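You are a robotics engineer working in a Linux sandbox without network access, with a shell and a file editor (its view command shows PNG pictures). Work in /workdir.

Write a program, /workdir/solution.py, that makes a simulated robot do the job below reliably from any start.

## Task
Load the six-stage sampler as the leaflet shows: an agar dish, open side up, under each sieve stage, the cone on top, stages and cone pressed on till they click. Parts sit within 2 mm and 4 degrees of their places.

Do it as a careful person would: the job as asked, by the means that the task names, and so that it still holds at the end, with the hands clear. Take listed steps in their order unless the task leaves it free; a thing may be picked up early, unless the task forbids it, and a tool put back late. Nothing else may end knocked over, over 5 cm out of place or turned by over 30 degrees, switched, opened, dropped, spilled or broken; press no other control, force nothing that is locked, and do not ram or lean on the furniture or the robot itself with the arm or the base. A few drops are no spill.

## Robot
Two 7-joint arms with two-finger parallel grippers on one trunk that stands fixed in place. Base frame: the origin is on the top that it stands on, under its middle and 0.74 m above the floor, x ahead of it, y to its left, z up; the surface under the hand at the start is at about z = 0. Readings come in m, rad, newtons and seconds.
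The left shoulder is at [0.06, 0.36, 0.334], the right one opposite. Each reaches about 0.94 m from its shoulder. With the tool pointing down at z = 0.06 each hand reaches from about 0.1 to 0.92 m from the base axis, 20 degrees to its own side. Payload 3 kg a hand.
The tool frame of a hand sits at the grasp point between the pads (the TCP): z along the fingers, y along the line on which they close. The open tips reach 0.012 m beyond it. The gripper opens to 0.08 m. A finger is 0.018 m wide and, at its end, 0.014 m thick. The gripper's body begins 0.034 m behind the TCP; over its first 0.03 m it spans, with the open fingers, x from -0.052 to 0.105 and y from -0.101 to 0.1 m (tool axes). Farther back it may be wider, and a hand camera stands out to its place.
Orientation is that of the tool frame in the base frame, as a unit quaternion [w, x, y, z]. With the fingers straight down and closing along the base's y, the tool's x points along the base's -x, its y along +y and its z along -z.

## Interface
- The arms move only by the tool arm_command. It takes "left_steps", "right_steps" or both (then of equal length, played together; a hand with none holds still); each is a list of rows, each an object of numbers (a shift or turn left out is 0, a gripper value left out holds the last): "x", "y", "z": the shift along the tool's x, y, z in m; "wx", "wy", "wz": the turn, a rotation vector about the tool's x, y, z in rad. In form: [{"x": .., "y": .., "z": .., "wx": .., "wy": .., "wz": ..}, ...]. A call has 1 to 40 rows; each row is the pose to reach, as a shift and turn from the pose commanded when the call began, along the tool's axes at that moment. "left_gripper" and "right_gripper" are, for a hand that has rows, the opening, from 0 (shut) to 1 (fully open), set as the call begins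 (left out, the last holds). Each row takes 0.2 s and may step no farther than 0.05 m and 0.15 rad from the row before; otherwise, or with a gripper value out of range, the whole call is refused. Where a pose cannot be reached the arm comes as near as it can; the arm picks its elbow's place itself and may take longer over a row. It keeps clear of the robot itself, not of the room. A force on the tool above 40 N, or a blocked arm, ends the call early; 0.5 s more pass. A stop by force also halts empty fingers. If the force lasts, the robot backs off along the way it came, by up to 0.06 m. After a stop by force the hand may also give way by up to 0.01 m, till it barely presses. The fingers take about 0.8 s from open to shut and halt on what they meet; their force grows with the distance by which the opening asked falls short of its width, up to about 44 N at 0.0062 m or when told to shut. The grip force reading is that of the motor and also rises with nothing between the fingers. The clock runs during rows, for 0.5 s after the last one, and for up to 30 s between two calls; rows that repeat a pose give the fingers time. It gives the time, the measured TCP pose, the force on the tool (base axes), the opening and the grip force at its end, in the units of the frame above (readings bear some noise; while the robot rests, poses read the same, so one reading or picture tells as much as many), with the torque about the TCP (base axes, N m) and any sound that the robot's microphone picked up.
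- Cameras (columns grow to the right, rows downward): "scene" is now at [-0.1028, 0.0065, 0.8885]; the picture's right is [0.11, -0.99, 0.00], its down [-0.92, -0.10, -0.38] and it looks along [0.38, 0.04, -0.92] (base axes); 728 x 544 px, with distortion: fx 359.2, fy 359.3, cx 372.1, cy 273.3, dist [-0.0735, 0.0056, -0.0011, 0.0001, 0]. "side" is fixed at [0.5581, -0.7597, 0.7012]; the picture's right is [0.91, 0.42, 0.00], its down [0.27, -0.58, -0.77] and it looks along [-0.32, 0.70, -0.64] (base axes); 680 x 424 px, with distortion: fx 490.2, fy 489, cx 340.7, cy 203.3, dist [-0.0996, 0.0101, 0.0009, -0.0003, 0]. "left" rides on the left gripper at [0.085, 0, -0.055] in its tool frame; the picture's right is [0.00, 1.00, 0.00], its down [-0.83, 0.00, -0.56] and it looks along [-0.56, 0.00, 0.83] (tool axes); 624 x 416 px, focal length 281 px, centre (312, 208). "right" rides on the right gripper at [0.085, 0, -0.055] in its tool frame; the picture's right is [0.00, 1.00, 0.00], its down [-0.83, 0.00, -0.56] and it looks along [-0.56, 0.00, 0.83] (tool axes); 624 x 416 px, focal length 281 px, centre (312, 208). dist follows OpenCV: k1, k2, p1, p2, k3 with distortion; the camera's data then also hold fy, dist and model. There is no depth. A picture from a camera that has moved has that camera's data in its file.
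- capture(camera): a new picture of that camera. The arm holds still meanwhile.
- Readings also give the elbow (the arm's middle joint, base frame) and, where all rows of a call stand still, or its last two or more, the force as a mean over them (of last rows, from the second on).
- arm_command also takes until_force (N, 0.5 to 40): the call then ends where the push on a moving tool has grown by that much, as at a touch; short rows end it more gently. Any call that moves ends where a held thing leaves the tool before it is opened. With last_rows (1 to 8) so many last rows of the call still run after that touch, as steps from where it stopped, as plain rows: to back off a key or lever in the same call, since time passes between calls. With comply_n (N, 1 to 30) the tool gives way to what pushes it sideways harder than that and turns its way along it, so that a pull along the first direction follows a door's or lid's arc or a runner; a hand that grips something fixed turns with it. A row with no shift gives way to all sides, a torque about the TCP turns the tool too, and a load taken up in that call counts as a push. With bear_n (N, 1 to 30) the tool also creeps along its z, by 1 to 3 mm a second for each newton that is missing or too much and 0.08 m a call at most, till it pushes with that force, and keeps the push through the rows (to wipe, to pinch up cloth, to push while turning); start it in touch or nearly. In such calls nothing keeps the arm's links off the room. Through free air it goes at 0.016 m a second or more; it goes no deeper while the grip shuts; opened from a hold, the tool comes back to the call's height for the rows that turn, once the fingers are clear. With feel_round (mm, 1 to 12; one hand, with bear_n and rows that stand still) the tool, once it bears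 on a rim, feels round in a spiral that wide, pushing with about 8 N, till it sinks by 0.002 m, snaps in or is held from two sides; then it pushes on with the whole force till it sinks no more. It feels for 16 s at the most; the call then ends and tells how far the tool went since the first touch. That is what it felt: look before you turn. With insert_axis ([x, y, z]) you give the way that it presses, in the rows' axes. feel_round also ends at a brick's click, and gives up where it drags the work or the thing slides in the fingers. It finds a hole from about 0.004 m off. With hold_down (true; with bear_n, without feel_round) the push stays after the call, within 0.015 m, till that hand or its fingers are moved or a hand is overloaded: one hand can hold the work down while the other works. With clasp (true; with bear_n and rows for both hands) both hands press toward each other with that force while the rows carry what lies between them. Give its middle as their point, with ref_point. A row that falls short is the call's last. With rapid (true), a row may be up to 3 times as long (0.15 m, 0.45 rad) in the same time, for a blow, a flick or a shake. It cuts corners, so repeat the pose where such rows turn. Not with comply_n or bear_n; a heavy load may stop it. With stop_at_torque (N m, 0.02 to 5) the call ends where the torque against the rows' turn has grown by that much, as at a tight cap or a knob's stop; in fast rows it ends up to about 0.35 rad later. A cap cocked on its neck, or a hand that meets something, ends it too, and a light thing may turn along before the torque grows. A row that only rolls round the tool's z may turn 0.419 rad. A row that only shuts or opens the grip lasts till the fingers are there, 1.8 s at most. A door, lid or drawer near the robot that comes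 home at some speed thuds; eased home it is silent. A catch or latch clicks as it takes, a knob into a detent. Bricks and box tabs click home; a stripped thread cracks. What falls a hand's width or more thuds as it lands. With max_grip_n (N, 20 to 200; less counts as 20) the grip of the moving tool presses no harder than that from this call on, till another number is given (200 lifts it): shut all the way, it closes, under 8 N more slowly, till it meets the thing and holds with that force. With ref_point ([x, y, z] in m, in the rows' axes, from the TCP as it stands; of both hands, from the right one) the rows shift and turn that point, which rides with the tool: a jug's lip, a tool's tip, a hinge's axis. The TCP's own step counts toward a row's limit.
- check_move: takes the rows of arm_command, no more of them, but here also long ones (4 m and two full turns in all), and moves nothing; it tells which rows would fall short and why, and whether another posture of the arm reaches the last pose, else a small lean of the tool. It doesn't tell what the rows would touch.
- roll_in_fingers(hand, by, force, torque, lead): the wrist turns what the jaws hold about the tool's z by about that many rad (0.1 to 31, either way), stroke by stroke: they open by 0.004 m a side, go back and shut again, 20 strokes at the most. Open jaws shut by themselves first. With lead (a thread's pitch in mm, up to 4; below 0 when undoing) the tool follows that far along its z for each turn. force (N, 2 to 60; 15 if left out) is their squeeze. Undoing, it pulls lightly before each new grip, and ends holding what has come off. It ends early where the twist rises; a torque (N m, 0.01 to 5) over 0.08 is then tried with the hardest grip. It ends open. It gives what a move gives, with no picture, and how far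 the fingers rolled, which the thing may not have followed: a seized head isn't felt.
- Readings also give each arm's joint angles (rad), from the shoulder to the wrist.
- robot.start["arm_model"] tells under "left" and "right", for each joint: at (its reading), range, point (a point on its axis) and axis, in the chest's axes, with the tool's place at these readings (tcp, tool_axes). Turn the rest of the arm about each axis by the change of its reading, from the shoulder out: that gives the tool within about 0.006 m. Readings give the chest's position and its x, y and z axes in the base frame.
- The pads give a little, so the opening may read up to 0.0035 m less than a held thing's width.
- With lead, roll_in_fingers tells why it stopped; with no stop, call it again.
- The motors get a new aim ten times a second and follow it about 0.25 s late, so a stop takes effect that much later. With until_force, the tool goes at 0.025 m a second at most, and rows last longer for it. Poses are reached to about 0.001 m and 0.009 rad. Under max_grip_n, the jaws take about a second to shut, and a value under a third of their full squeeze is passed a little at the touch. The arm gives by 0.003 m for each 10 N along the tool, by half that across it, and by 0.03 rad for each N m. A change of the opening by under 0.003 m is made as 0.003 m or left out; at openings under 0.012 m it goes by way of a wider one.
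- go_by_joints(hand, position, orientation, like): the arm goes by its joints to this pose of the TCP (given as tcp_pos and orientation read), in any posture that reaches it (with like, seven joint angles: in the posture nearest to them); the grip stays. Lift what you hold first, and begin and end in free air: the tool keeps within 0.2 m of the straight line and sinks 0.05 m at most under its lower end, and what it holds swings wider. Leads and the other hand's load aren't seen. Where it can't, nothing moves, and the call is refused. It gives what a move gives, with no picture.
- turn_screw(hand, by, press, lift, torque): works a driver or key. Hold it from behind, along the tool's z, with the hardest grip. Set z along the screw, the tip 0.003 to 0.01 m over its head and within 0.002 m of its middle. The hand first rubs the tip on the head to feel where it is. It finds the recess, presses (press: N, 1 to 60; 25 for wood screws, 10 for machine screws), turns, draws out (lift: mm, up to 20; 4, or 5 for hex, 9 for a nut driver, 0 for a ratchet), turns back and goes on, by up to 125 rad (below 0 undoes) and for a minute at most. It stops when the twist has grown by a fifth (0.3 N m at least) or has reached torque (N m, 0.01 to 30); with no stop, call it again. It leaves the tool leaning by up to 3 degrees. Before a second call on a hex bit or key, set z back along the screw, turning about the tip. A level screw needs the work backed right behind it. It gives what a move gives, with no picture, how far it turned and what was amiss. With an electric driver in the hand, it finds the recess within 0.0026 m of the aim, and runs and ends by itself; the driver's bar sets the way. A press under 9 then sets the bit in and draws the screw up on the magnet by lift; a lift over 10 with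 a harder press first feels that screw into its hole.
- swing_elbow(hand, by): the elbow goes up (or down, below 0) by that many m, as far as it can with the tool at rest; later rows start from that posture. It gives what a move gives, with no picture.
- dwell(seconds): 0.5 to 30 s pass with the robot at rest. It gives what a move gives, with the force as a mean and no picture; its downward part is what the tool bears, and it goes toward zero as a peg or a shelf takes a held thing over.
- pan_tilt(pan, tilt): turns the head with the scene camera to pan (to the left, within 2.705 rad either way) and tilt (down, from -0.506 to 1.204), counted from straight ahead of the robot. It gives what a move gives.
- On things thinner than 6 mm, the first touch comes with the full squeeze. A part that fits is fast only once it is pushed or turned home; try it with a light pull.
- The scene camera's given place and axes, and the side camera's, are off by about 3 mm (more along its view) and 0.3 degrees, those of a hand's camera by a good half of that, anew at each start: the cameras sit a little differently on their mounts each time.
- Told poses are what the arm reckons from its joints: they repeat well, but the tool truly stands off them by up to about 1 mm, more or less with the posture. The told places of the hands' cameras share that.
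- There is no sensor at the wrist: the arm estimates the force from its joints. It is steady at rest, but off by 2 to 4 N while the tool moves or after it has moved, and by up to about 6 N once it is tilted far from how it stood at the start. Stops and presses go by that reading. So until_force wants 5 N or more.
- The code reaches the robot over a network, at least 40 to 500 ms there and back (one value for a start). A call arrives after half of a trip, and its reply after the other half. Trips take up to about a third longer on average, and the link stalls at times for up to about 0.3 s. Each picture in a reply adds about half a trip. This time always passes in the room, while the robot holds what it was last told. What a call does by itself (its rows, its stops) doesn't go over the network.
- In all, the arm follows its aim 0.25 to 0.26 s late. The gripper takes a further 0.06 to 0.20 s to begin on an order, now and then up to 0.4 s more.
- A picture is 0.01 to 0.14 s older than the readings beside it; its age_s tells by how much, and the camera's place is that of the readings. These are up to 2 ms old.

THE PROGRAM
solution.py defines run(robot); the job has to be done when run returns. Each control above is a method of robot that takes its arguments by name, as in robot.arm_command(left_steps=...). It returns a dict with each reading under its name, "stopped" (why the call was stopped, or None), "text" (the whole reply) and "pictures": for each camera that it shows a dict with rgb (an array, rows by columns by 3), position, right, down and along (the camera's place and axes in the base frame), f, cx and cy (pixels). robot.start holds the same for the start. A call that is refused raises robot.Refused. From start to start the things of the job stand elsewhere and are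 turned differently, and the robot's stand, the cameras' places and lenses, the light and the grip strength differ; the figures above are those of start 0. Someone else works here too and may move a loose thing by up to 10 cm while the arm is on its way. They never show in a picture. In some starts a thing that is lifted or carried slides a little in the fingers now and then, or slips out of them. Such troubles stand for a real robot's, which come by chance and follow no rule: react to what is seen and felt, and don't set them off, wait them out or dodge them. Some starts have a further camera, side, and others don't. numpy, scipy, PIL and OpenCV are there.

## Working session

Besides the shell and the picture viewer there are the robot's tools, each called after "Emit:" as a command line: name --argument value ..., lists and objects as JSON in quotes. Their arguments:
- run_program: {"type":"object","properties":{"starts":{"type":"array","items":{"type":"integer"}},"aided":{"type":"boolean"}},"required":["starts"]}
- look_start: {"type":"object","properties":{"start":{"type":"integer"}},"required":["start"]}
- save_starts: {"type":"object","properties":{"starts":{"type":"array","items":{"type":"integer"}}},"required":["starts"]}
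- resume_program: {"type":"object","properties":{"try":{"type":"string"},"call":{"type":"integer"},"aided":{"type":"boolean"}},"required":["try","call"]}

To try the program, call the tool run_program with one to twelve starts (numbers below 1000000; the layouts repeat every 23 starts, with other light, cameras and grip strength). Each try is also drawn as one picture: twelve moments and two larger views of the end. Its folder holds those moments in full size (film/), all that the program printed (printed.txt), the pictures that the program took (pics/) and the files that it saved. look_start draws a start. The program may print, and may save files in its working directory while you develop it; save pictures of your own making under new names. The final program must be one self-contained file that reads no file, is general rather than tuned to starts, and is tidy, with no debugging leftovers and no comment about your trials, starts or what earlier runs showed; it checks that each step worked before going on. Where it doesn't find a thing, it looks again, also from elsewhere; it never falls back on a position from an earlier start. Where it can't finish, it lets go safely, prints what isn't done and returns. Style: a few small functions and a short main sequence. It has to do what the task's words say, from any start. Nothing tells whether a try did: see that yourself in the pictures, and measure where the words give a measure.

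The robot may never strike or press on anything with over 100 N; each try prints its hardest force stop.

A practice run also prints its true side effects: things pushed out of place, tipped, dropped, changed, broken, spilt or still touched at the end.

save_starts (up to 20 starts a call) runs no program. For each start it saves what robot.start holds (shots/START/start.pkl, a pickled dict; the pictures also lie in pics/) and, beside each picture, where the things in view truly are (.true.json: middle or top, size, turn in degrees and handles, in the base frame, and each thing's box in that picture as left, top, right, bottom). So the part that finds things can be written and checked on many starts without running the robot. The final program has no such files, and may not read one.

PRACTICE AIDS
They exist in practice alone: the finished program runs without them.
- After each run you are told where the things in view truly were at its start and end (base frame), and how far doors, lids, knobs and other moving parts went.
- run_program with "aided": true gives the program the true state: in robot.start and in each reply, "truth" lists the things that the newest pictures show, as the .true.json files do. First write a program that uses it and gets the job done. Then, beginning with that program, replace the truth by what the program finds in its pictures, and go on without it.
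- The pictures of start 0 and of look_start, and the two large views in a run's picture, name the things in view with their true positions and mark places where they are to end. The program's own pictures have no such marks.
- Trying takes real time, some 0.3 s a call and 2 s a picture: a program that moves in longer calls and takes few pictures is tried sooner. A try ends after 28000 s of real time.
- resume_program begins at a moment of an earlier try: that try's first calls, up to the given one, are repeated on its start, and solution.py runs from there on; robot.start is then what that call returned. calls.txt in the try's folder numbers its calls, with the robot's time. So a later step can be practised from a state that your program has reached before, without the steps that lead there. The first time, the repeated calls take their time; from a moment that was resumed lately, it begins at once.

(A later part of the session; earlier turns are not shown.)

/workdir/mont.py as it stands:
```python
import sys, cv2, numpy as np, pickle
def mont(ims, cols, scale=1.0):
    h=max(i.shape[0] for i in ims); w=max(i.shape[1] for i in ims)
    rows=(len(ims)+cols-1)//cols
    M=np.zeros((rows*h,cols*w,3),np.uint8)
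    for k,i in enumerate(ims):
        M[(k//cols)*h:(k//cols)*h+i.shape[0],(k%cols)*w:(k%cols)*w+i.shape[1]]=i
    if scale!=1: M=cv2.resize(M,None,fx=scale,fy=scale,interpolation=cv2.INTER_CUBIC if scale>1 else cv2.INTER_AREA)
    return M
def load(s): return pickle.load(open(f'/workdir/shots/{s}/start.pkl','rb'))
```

View /workdir/v/scene0.png

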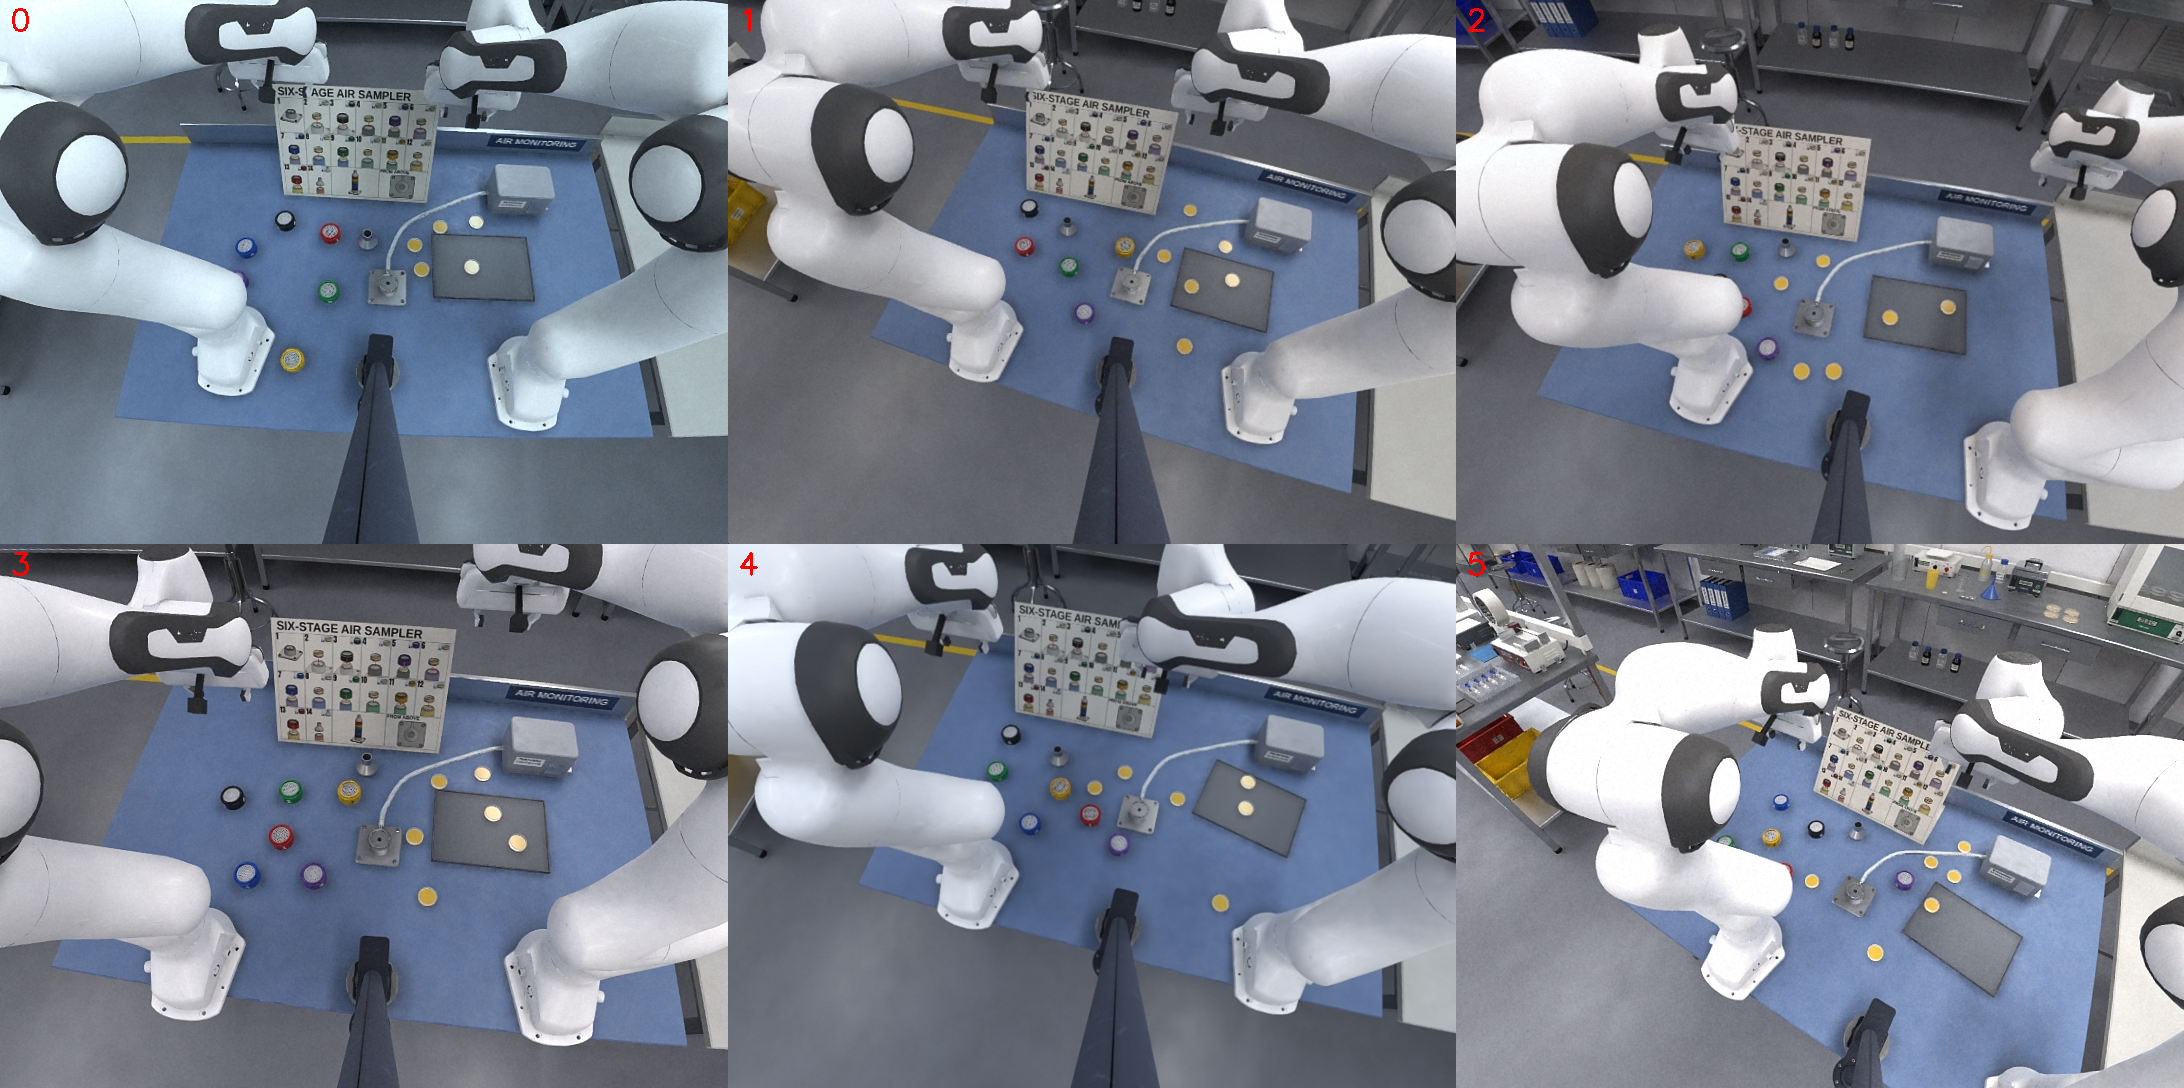

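View /workdir/v/scene1.png

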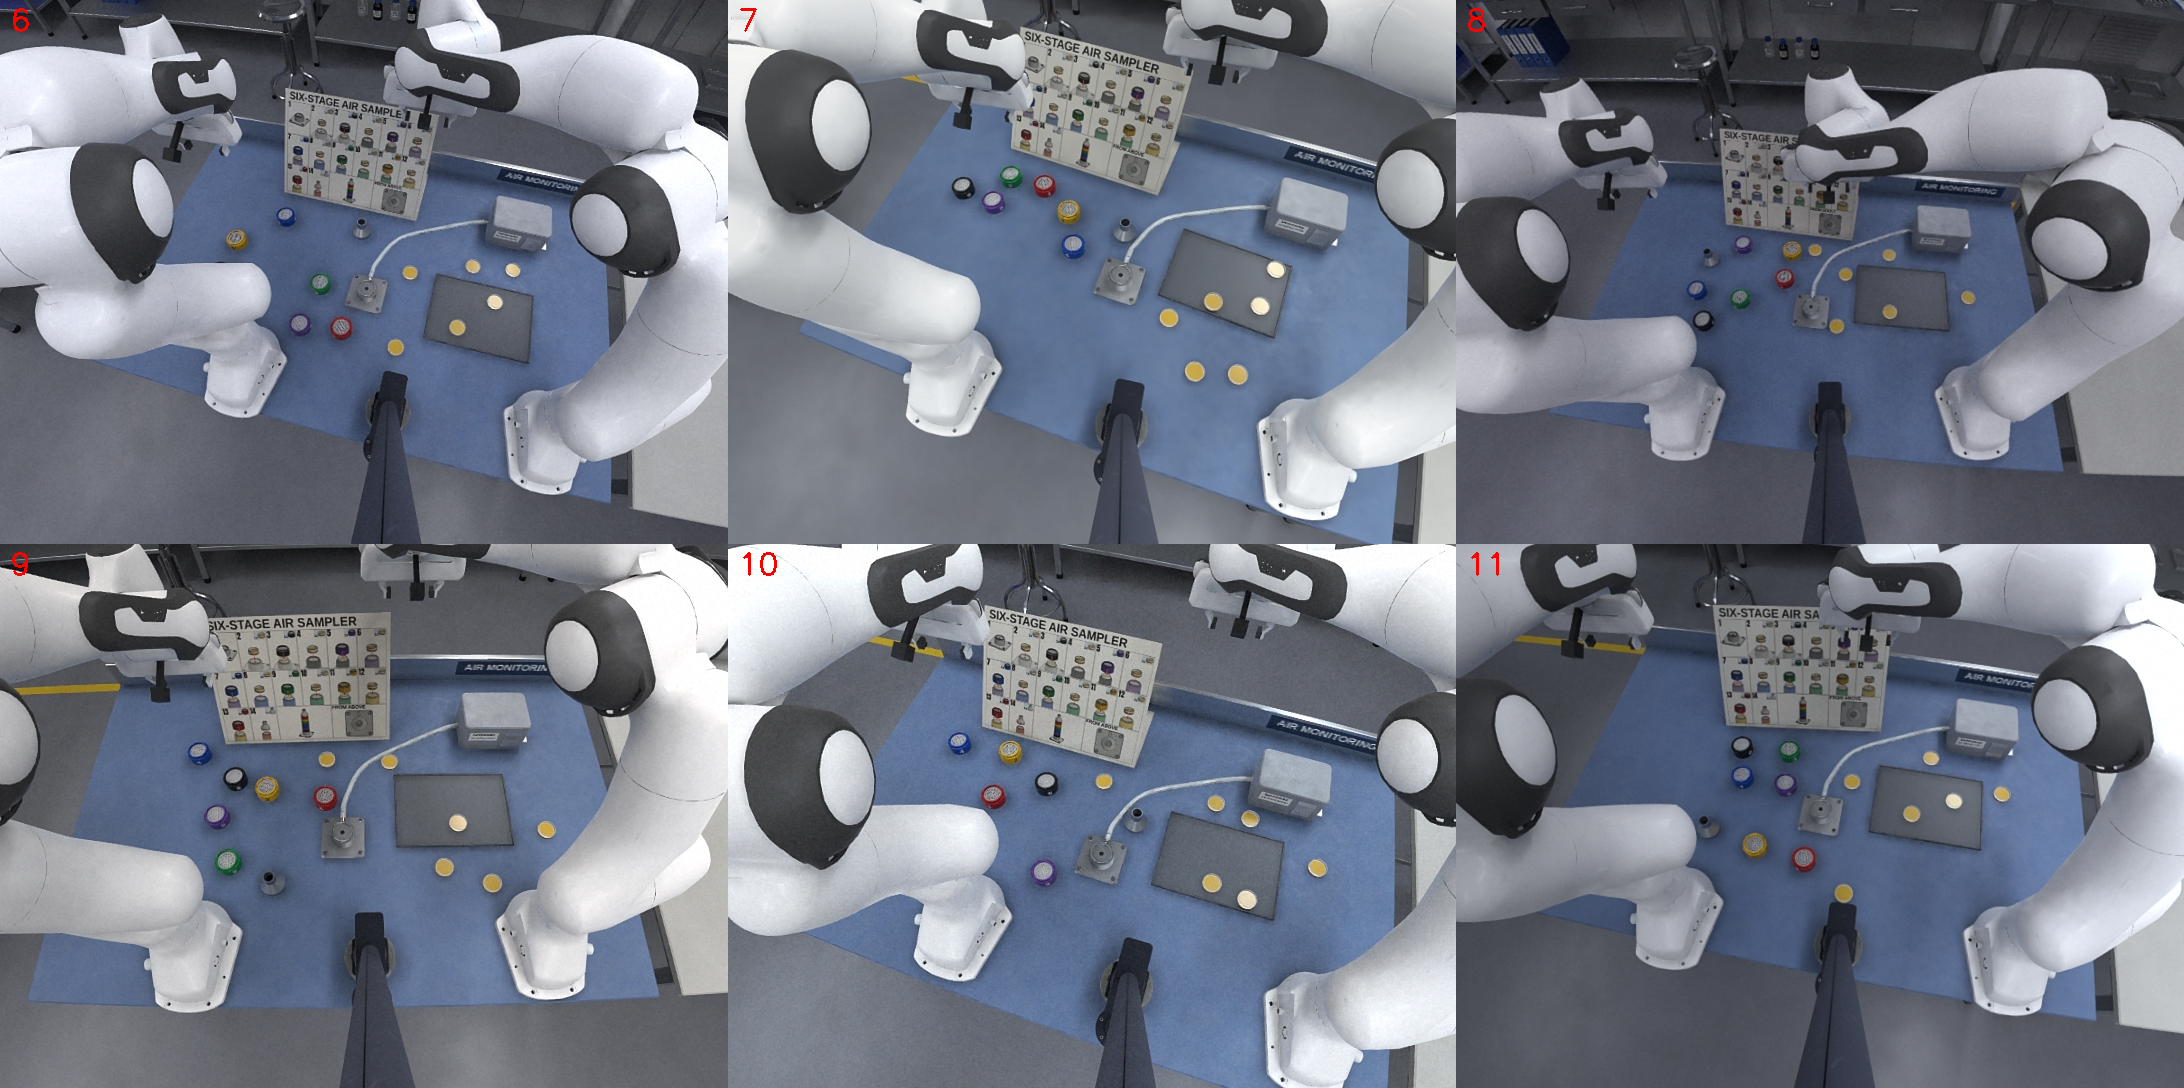

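```bash
cd /workdir; python3 -c "
from mont import *
import json
ims=[]
for s in range(23):
    d=load(s); im=d['pictures']['scene']['rgb'][:,:,::-1].copy()
    t=[x for x in json.load(open(f'shots/{s}/pics/000_scene.true.json'))['things'] if x['name']=='leaflet'][0]
    l,tp,r,b=t['box']
    c=cv2.resize(im[tp:b,l:r],(340,270),interpolation=cv2.INTER_CUBIC)
    cv2.putText(c,str(s),(10,260),0,0.7,(0,0,255),2); ims.append(c)
cv2.imwrite('v/leaf.png',mont(ims,6))
d=load(0)
cv2.imwrite('v/leaf0.png',mont([cv2.rotate(d['pictures'][c]['rgb'][:,:,::-1].copy(),cv2.ROTATE_180) for c in ('left','right')],2,1.6))
"
```

```text
(no output)
```

View /workdir/v/leaf.png

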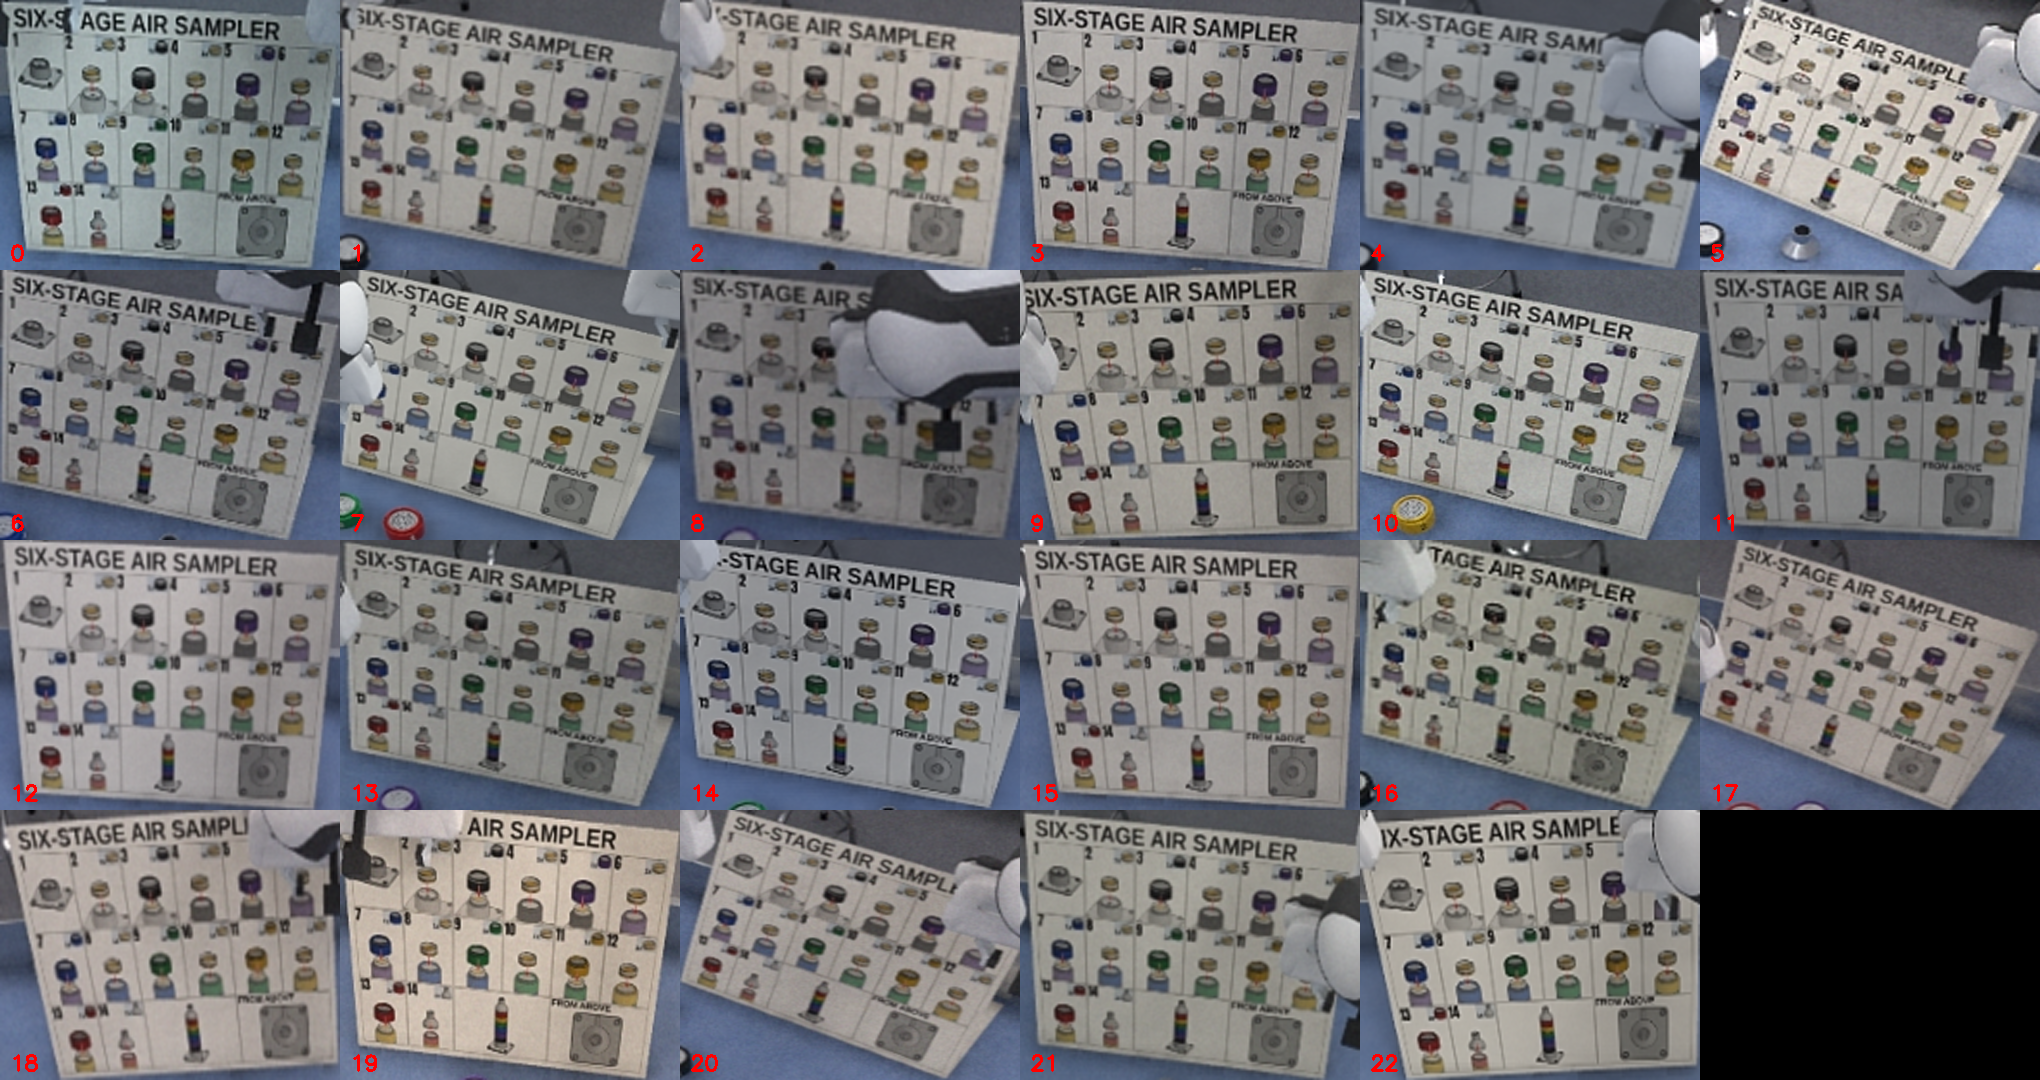

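View /workdir/v/leaf0.png

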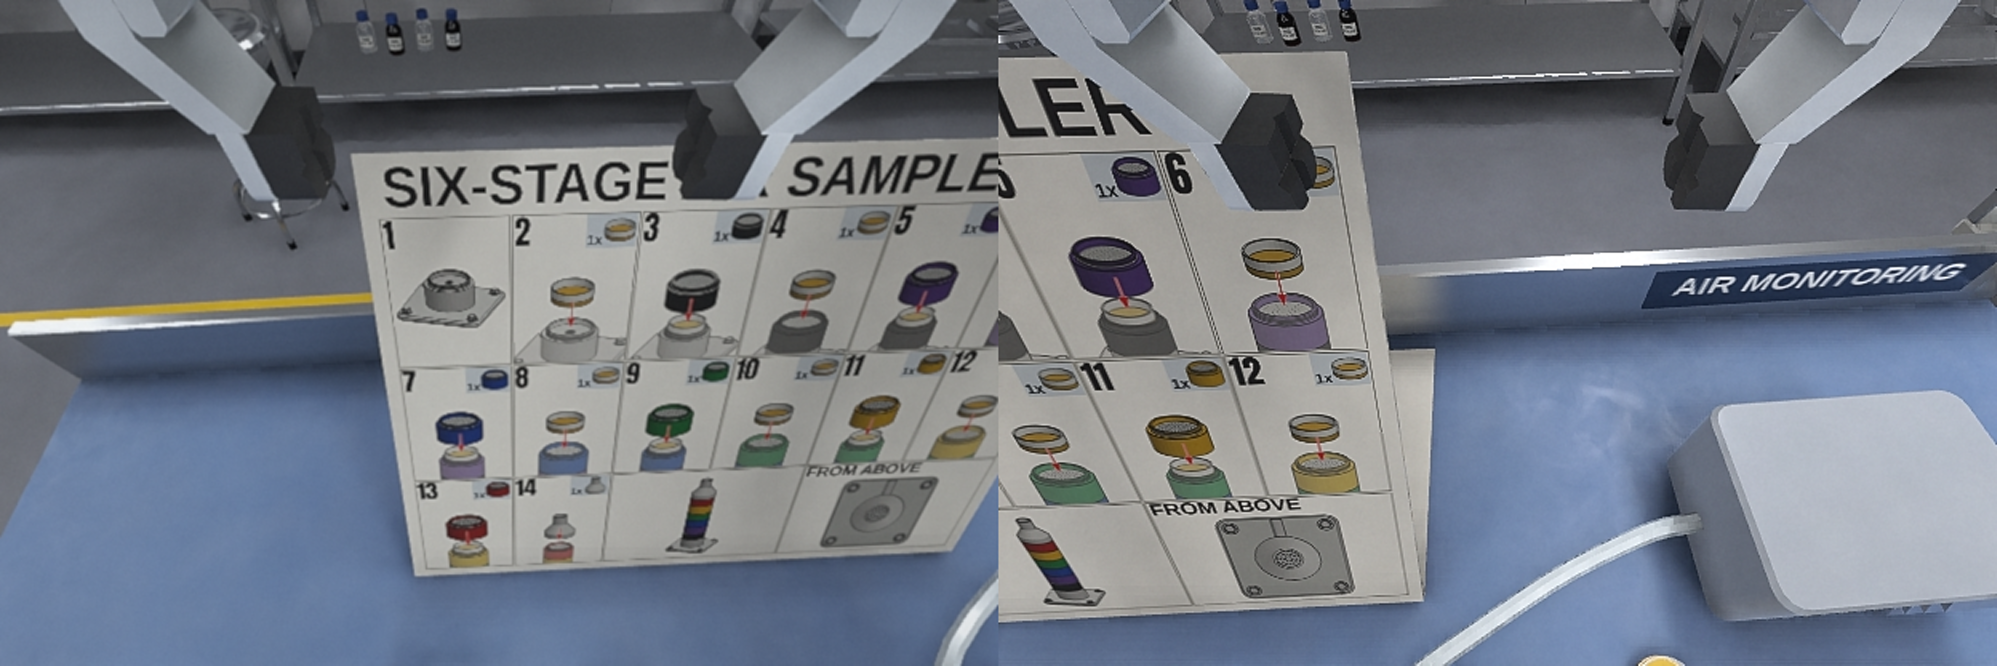

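```bash
cd /workdir; python3 -c "
from mont import *
ims=[]
for s in (0,2,5,13,19,22):
    d=load(s); im=d['pictures']['side']['rgb'][:,:,::-1].copy()
    cv2.putText(im,str(s),(10,30),0,1,(0,0,255),2); ims.append(im)
cv2.imwrite('v/side.png',mont(ims,3))
"
```

```text
(no output)
```

View /workdir/v/side.png

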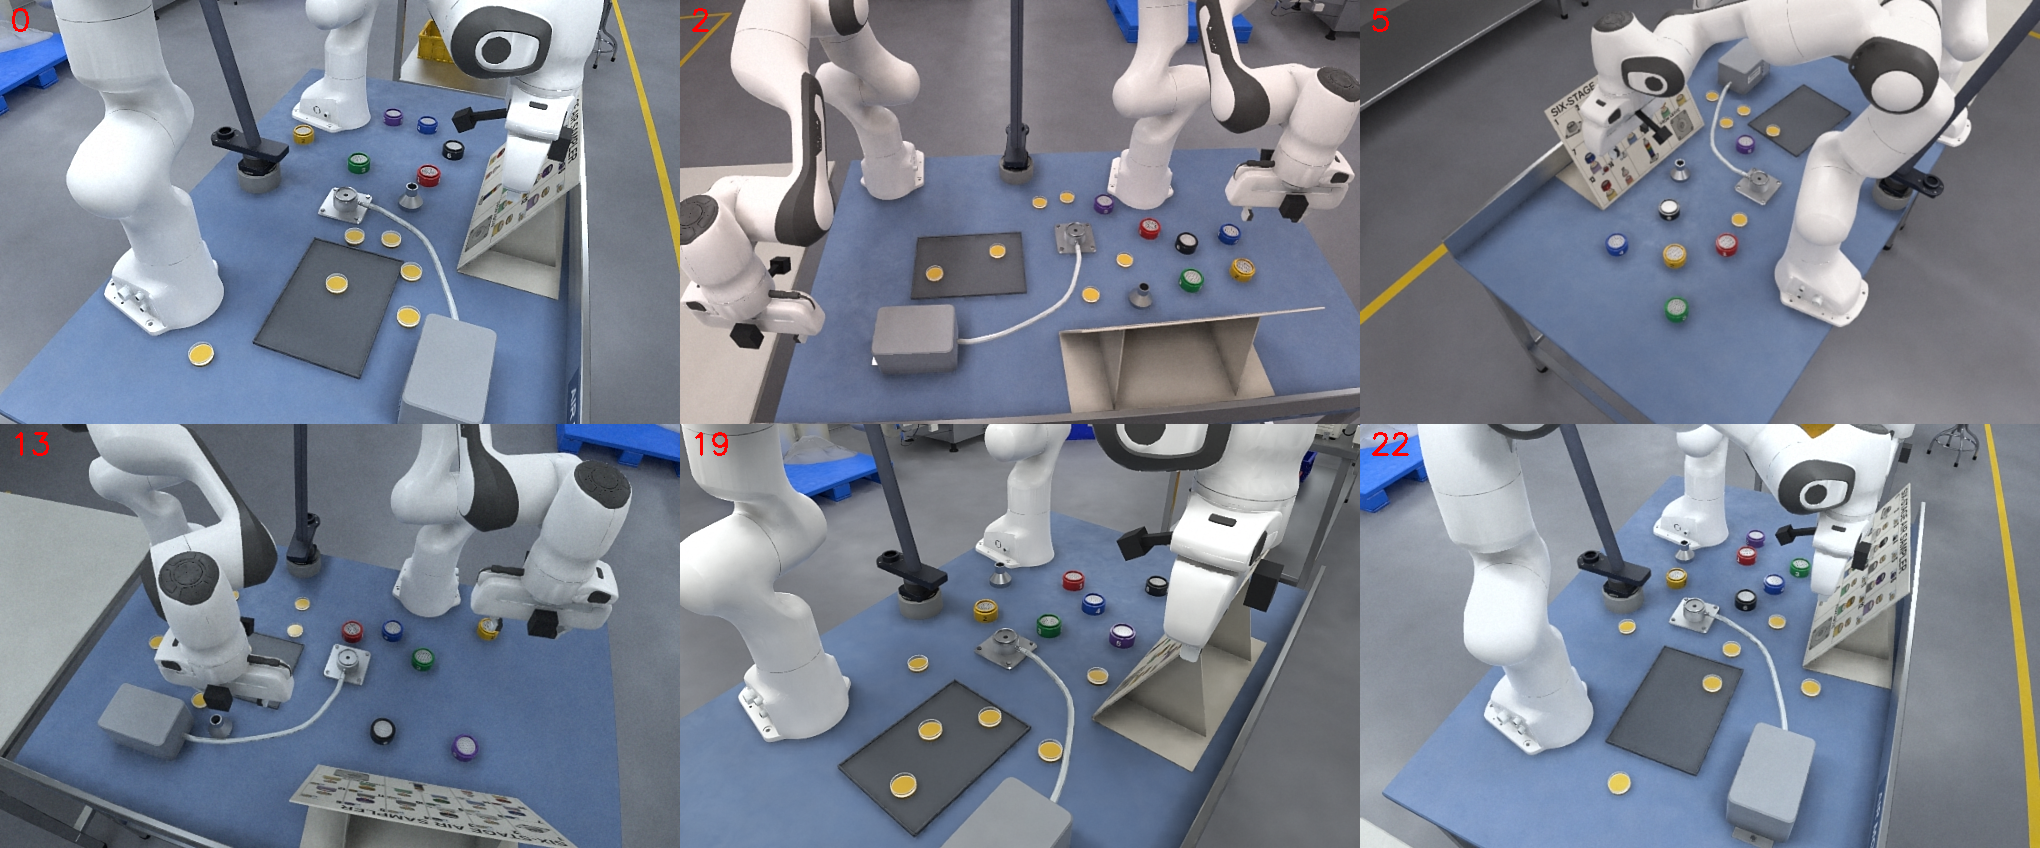

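```bash
cd /workdir; cat > geo.py <<'E'
import numpy as np, cv2
from scipy.spatial.transform import Rotation as Rot
def K(p): return np.array([[p['f'],0,p['cx']],[0,p.get('fy',p['f']),p['cy']],[0,0,1.]])
def axes(p): return np.array([p['right'],p['down'],p['along']],float)
def project(p,X):
    X=np.asarray(X,float); c=(X-np.array(p['position']))@axes(p).T
    x,y=c[...,0]/c[...,2],c[...,1]/c[...,2]
    if 'dist' in p:
        k1,k2,p1,p2,k3=p['dist']; r=x*x+y*y; g=1+r*(k1+r*(k2+r*k3))
        x,y=x*g+2*p1*x*y+p2*(r+2*x*x),y*g+p1*(r+2*y*y)+2*p2*x*y
    return np.stack([p['cx']+p['f']*x,p['cy']+p.get('fy',p['f'])*y],-1)
def onplane(p,uv,z):
    uv=np.asarray(uv,float).reshape(-1,1,2)
    n=cv2.undistortPoints(uv,K(p),np.array(p.get('dist',[0]*5),float)).reshape(-1,2)
    d=np.c_[n,np.ones(len(n))]@axes(p); o=np.array(p['position'])
    return o+d*((z-o[2])/d[:,2])[:,None]
def topview(p,x0,x1,y0,y1,z,res):
    xs=np.arange(x1,x0,-res); ys=np.arange(y1,y0,-res)
    X,Y=np.meshgrid(xs,ys,indexing='ij')
    uv=project(p,np.stack([X,Y,np.full_like(X,z)],-1)).astype(np.float32)
    return cv2.remap(p['rgb'],uv[...,0],uv[...,1],cv2.INTER_CUBIC)
E
python3 -c "
from mont import *; from geo import *
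p=load(0)['pictures']['scene']
print(onplane(p,[387,288],0.008), onplane(p,[387,283],0.03))
p=load(3)['pictures']['scene']
print(onplane(p,[378,300],0.008), onplane(p,[378,295],0.03))
"
cat > solution.py <<'E'
import numpy as np, pickle
from scipy.spatial.transform import Rotation as Rot, Slerp
def down(yaw, pitch=0.0):
    return Rot.from_euler('z', yaw) * Rot.from_euler('y', np.pi + pitch)
class Arm:
    def __init__(s, robot, name):
        s.r, s.n = robot, name; s.take(robot.start); s.sync()
    def take(s, rep): s.rep = rep
    def sync(s):
        s.p = np.array(s.rep[s.n + '_tcp_pos']); q = s.rep[s.n + '_orientation']; s.R = Rot.from_quat([*q[1:], q[0]])
    def go(s, p, R=None, step=0.04, grip=None, **kw):
        R = s.R if R is None else R; p = np.array(p, float)
        d = s.R.inv().apply(p - s.p); w = (s.R.inv() * R).as_rotvec()
        n = int(max(1, np.ceil(np.linalg.norm(d) / step), np.ceil(np.linalg.norm(w) / 0.13)))
        rows = [dict(zip(('x', 'y', 'z', 'wx', 'wy', 'wz'), map(float, np.r_[d, w] * k / n))) for k in range(1, n + 1)]
        rows.append(rows[-1])
        a = {s.n + '_steps': rows}
        if grip is not None: a[s.n + '_gripper'] = grip
        rep = s.r.arm_command(**a, **kw); s.take(rep)
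        s.p, s.R = p, R
        print(s.n, np.round(p, 4), rep['stopped'], np.round(np.array(rep[s.n + '_tcp_pos']) - p, 4), rep[s.n + '_joint angles'], list(rep['pictures']))
        return rep
def run(robot):
    L = Arm(robot, 'left')
    pics = []
    def shot():
        rep = robot.capture(camera='left'); pics.append((rep['pictures']['left'], {k: v for k, v in rep.items() if k != 'pictures'}))
    base = np.array([0.292, 0.0, 0])
    L.go([0.35, 0.2, 0.3], down(0))
    for xy in ([0.30, -0.005], [0.328, -0.077], [0.303, 0.227], [0.432, 0.082], [0.512, 0.045], [0.399, 0.361]):
        L.go([xy[0], xy[1], 0.16], down(0))
        shot()
        L.go([xy[0], xy[1], 0.085], down(0))
        shot()
        L.go([xy[0], xy[1], 0.16], down(0))
    print(L.rep['text'])
    L.go([0.3, 0.0, 0.16], down(0))
    L.go([0.3 + 0.05, 0.0, 0.10], down(0, 0.55))
    shot()
    L.go([0.3 - 0.04, 0.0, 0.07], down(0, -0.4))
    shot()
    L.go([0.3, 0.0, 0.16], down(0))
    L.go([0.303, 0.227, 0.16], down(0))
    L.go([0.303 + 0.05, 0.227, 0.10], down(0, 0.55))
    shot()
    L.go([0.303 - 0.04, 0.227, 0.07], down(0, -0.4))
    shot()
    print(robot.check_move(left_steps=[{'x': 0.2, 'z': -0.05}, {'x': 0.25, 'y': 0.1, 'z': -0.05}]))
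    pickle.dump(pics, open('explore1.pkl', 'wb'))
E
```

```text
[[0.22364473 0.00426339 0.008     ]] [[0.22905506 0.00564051 0.03      ]]
[[0.30300485 0.01336888 0.008     ]] [[0.30536905 0.01376447 0.03      ]]
```

```bash
cd /workdir; sed -i 's/\[0.30, -0.005\]/[0.304, 0.013]/' solution.py
```

```text
(no output)
```

Emit:
run_program --starts '[3]' --aided true

```text
start 3: the program ran to its end; ended at 46 s after 43 calls; force stops 0; side effects: none; picture: runs/003_start3/film.png
truly, at the start (base frame, m): small agar dish middle [0.328, -0.077, 0.007], turned -72.0 degrees; small agar dish middle [0.513, -0.245, 0.007], turned 5.0 degrees; small agar dish middle [0.186, -0.107, 0.007], turned -125.0 degrees; small agar dish middle [0.399, -0.262, 0.011], turned 174.0 degrees; small agar dish middle [0.482, -0.136, 0.007], turned 109.0 degrees; small agar dish middle [0.325, -0.315, 0.011], turned 22.0 degrees; sieve stage middle [0.399, 0.361, 0.015], turned 116.0 degrees; sieve stage middle [0.216, 0.141, 0.015], turned -165.0 degrees; sieve stage middle [0.207, 0.287, 0.015], turned 161.0 degrees; sieve stage middle [0.426, 0.224, 0.015], turned 146.0 degrees; sieve stage middle [0.432, 0.082, 0.015], turned 170.0 degrees; sieve stage middle [0.303, 0.227, 0.015], turned -67.0 degrees; inlet cone middle [0.512, 0.045, 0.026], turned 107.0 degrees; leaflet middle [0.672, 0.071, 0.133], turned -92.0 degrees
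truly, at the end (base frame, m): small agar dish middle [0.328, -0.077, 0.007], turned -72.0 degrees; small agar dish middle [0.513, -0.245, 0.007], turned 5.0 degrees; small agar dish middle [0.186, -0.107, 0.007], turned -125.0 degrees; small agar dish middle [0.399, -0.262, 0.011], turned 174.0 degrees; small agar dish middle [0.482, -0.136, 0.007], turned 109.0 degrees; small agar dish middle [0.325, -0.315, 0.011], turned 22.0 degrees; sieve stage middle [0.399, 0.361, 0.015], turned 116.0 degrees; sieve stage middle [0.216, 0.141, 0.015], turned -165.0 degrees; sieve stage middle [0.207, 0.287, 0.015], turned 161.0 degrees; sieve stage middle [0.426, 0.224, 0.015], turned 146.0 degrees; sieve stage middle [0.432, 0.082, 0.015], turned 170.0 degrees; sieve stage middle [0.303, 0.227, 0.015], turned -67.0 degrees; inlet cone middle [0.512, 0.045, 0.026], turned 107.0 degrees; leaflet middle [0.672, 0.071, 0.133], turned -92.0 degrees
941, 0.438] []
left [0.263 0.227 0.07 ] None [0.0079 0.0005 0.0023] [-0.709, -0.461, 1.965, 2.962, 2.208, 0.148, -0.897] []
{'stopped': None, 'text': "left hand would fall short: row 1, 2 (row 1: the arm would meet the robot's body; short by 0.205 m and 0.0 rad; no clear posture reaches the last pose from here)", 'left hand would fall short': "row 1, 2 (row 1: the arm would meet the robot's body; short by 0.205 m and 0.0 rad; no clear posture reaches the last pose from here)", 'truth': [{'name': 'small agar dish', 'centre': [0.328, -0.077, 0.007], 'size': [0.04, 0.04, 0.014], 'yaw': -72.0, 'tilt': 0, 'foot_top_z': [0.0, 0.014]}, {'name': 'small agar dish', 'centre': [0.513, -0.245, 0.007], 'size': [0.04, 0.04, 0.014], 'yaw': 5.0, 'tilt': 0, 'foot_top_z': [0.0, 0.014]}, {'name': 'small agar dish', 'centre': [0.186, -0.107, 0.007], 'size':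 [0.04, 0.04, 0.014], 'yaw': -125.0, 'tilt': 0, 'foot_top_z': [0.0, 0.014]}, {'name': 'small agar dish', 'centre': [0.399, -0.262, 0.011], 'size': [0.04, 0.04, 0.014], 'yaw': 174.0, 'tilt': 0, 'foot_top_z': [0.004, 0.018]}, {'name': 'small agar dish', 'centre': [0.482, -0.136, 0.007], 'size': [0.04, 0.04, 0.014], 'yaw': 109.0, 'tilt': 0, 'foot_top_z': [0.0, 0.014]}, {'name': 'small agar dish', 'centre': [0.325, -0.315, 0.011], 'size': [0.04, 0.04, 0.014], 'yaw': 22.0, 'tilt': 0, 'foot_top_z': [0.004, 0.018]}, {'name': 'sieve stage', 'centre': [0.399, 0.361, 0.015], 'size': [0.055, 0.055, 0.03], 'yaw': 116.0, 'tilt': 0, 'foot_top_z': [0.0, 0.03]}, {'name': 'sieve stage', 'centre': [0.216, 0.141, 0.015], 'size': [0.055, 0.055, 0.03], 'yaw': -165.0, 'tilt': 0, 'foot_top_z': [0.0, 0.03]}, {'name': 'sieve stage', 'centre': [0.207, 0.287, 0.015], 'size': [0.055, 0.055, 0.03], 'yaw': 161.0, 'tilt': 0, 'foot_top_z': [0.0, 0.03]}, {'name': 'sieve stage', 'centre': [0.426, 0.224, 0.015], 'size': [0.055, 0.055, 0.03], 'yaw': 146.0, 'tilt': 0, 'foot_top_z': [0.0, 0.03]}, {'name': 'sieve stage', 'centre': [0.432, 0.082, 0.015], 'size': [0.055, 0.055, 0.03], 'yaw': 170.0, 'tilt': 0, 'foot_top_z': [0.0, 0.03]}, {'name': 'sieve stage', 'centre': [0.303, 0.227, 0.015], 'size': [0.055, 0.055, 0.03], 'yaw': -67.0, 'tilt': 0, 'foot_top_z': [0.0, 0.03]}, {'name': 'inlet cone', 'centre': [0.512, 0.045, 0.026], 'size': [0.055, 0.055, 0.052], 'yaw': 107.0, 'tilt': 0, 'foot_top_z': [0.0, 0.052]}, {'name': 'leaflet', 'centre': [0.672, 0.071, 0.133], 'size': [0.42, 0.193, 0.265], 'yaw': -92.0, 'tilt': 0, 'foot_top_z': [0.0, 0.265]}], 'pictures': {}}
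```

```bash
cd /workdir; ls runs/003_start3 runs/003_start3/pics; cut -c1-220 runs/003_start3/printed.txt | head -60; cat runs/003_start3/calls.txt | cut -c1-150| head -8; python3 -c "
from mont import *
P=pickle.load(open('runs/003_start3/explore1.pkl','rb'))
ims=[p['rgb'][:,:,::-1] for p,_ in P]
cv2.imwrite('v/e1.png',mont([ims[i] for i in (0,1,3,5,9,12,13,14,15)],3))
"
```

```text
runs/003_start3:
calls.txt
explore1.pkl
film
film.png
pics
printed.txt
solution.py

runs/003_start3/pics:
000_left.json
000_left.png
000_right.json
000_right.png
000_scene.json
000_scene.png
000_side.json
000_side.png
003_left.json
003_left.png
006_left.json
006_left.png
009_left.json
009_left.png
011_left.json
011_left.png
015_left.json
015_left.png
017_left.json
017_left.png
021_left.json
021_left.png
023_left.json
023_left.png
027_left.json
027_left.png
029_left.json
029_left.png
033_left.json
033_left.png
035_left.json
035_left.png
040_left.json
040_left.png
042_left.json
042_left.png
047_left.json
047_left.png
050_left.json
050_left.png
left [0.35 0.2  0.3 ] None [-0.0001  0.0005  0.0001] [0.253, -0.679, 0.246, 2.77, 0.178, 1.044, 0.356] []
left [0.304 0.013 0.16 ] None [-0.0009  0.0002 -0.0005] [0.302, -0.059, 0.668, 2.648, 0.072, 0.543, 0.909] []
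left [0.304 0.013 0.085] None [-0.0009  0.0005 -0.0002] [0.337, 0.215, 0.555, 2.635, -0.342, 0.342, 1.206] []
left [0.304 0.013 0.16 ] None [-0.0008 -0.0003 -0.0004] [0.255, -0.061, 0.716, 2.648, 0.079, 0.543, 0.902] []
left [ 0.328 -0.077  0.16 ] None [-0.0004 -0.0004 -0.0007] [0.321, 0.223, 0.689, 2.346, -0.239, 0.637, 1.19] []
left [ 0.328 -0.077  0.085] None [-0.0002  0.0005  0.    ] [0.429, 0.414, 0.543, 2.334, -0.452, 0.494, 1.34] []
left [ 0.328 -0.077  0.16 ] None [-0.0009  0.0007 -0.0005] [0.326, 0.218, 0.682, 2.351, -0.232, 0.634, 1.187] []
left [0.303 0.227 0.16 ] None [-0.0004  0.0001  0.    ] [-0.246, -0.771, 1.031, 3.033, 0.944, 0.831, -0.119] []
left [0.303 0.227 0.085] None [-0.0002  0.0004  0.0005] [-0.599, -0.33, 1.442, 3.007, 1.082, 0.37, -0.216] []
left [0.303 0.227 0.16 ] None [-0.0005 -0.0005  0.0005] [-0.258, -0.785, 1.049, 3.03, 0.962, 0.845, -0.129] []
left [0.432 0.082 0.16 ] None [-0.0003  0.0003 -0.0002] [-1.025, -0.494, 1.717, 2.468, 0.756, 0.752, 0.11] []
left [0.432 0.082 0.085] None [-0.0003  0.0001  0.    ] [-1.323, -0.583, 2.08, 2.438, 0.96, 0.627, -0.019] []
left [0.432 0.082 0.16 ] None [-0.0005  0.0003 -0.0002] [-1.026, -0.471, 1.721, 2.471, 0.73, 0.738, 0.127] []
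left [0.512 0.045 0.16 ] None [-0.0004 -0.0002 -0.0008] [-1.414, -0.618, 1.99, 2.166, 0.77, 0.862, 0.094] []
left [0.512 0.045 0.085] None [0.     0.0002 0.0004] [-1.55, -0.742, 2.173, 2.145, 0.932, 0.766, 0.002] []
left [0.512 0.045 0.16 ] None [-0.0003  0.0001 -0.0006] [-1.407, -0.627, 1.981, 2.166, 0.782, 0.866, 0.087] []
left [0.399 0.361 0.16 ] None [-0.0005  0.     -0.0003] [-0.911, -0.494, 1.07, 2.868, 0.738, 0.665, -0.517] []
left [0.399 0.361 0.085] None [-0.0003 -0.0001  0.0007] [-1.693, -0.084, 1.785, 2.897, 0.339, 0.244, -0.234] []
left [0.399 0.361 0.16 ] None [ 0.     -0.0002  0.0007] [-0.876, -0.473, 1.03, 2.871, 0.7, 0.651, -0.489] []
time_s: 30.6
left_tcp_pos: [0.399, 0.3608, 0.1607]
left_orientation: [0.001, 0.0, 1.0, 0.0]
left_wrist_force: [0.7, 0.9, -1.6]
left_torque: [-0.14, 0.07, -0.03]
left_opening: 0.08
left_grip_force: 0.2
left_joint angles: [-0.876, -0.473, 1.03, 2.871, 0.7, 0.651, -0.489]
left_elbow: [0.0469, 0.2329, 0.635]
right_tcp_pos: [0.6504, -0.2179, 0.3447]
right_orientation: [0.0, 0.0, 1.0, 0.0]
right_wrist_force: [0.1, -0.6, 0.7]
right_torque: [0.09, 0.08, 0.03]
right_opening: 0.08
right_grip_force: 0.1
right_joint angles: [0.159, 0.169, 0.084, 1.817, -0.016, 1.154, 0.248]
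right_elbow: [0.192, -0.332, 0.632]
left joints allow a turn about the tool's z of: [3.491, -2.793]
chest position: [-0.0001, 0.0002, 0.3339]
chest axes: [[1.0, 0.0, 0.0], [0.0, 1.0, 0.0], [0.0, 0.0, 1.0]]
head pan, tilt: [0.058, 1.086]
left [0.3  0.   0.16] None [-0.0006  0.     -0.0005] [-0.52, -0.66, 1.583, 2.546, 0.948, 0.852, 0.323] []
left [0.35 0.   0.1 ] None [-0.0004  0.0002 -0.0003] [-1.365, -0.691, 2.089, 2.169, 0.956, 1.346, 0.106] []
left [0.26 0.   0.07] None [ 0.0003 -0.0001 -0.0003] [-0.707, -0.618, 2.176, 2.683, 0.908, 0.119, 0.66] []
left [0.3  0.   0.16] None [-0.0001  0.0006 -0.0006] [-0.504, -0.363, 1.559, 2.587, 0.623, 0.658, 0.536] []
left [0.303 0.227 0.16 ] None [0. 0. 0.] [-0.246, -0.766, 1.028, 3.032, 0.942, 0.829, -0.122] []
left [0.353 0.227 0.1  ] None [-0.0003 -0.0005 -0.0004] [-0.869, 0.293, 1.157, 2.616, -0.115, 0.941, 0.438] []
left [0.263 0.227 0.07 ] None [0.0079 0.0005 0.0023] [-0.709, -0.461, 1.965, 2.962, 2.208, 0.148, -0.897] []
{'stopped': None, 'text': "left hand would fall short: row 1, 2 (row 1: the arm would meet the robot's body; short by 0.205 m and 0.0 rad; no clear posture reaches the last pose from here)", 'left hand would fall short':
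1 1.8 s arm_command
2 3.8 s arm_command
3 3.8 s capture
4 5.0 s arm_command
5 5.1 s capture
6 6.3 s arm_command
7 7.7 s arm_command
8 7.8 s capture
```

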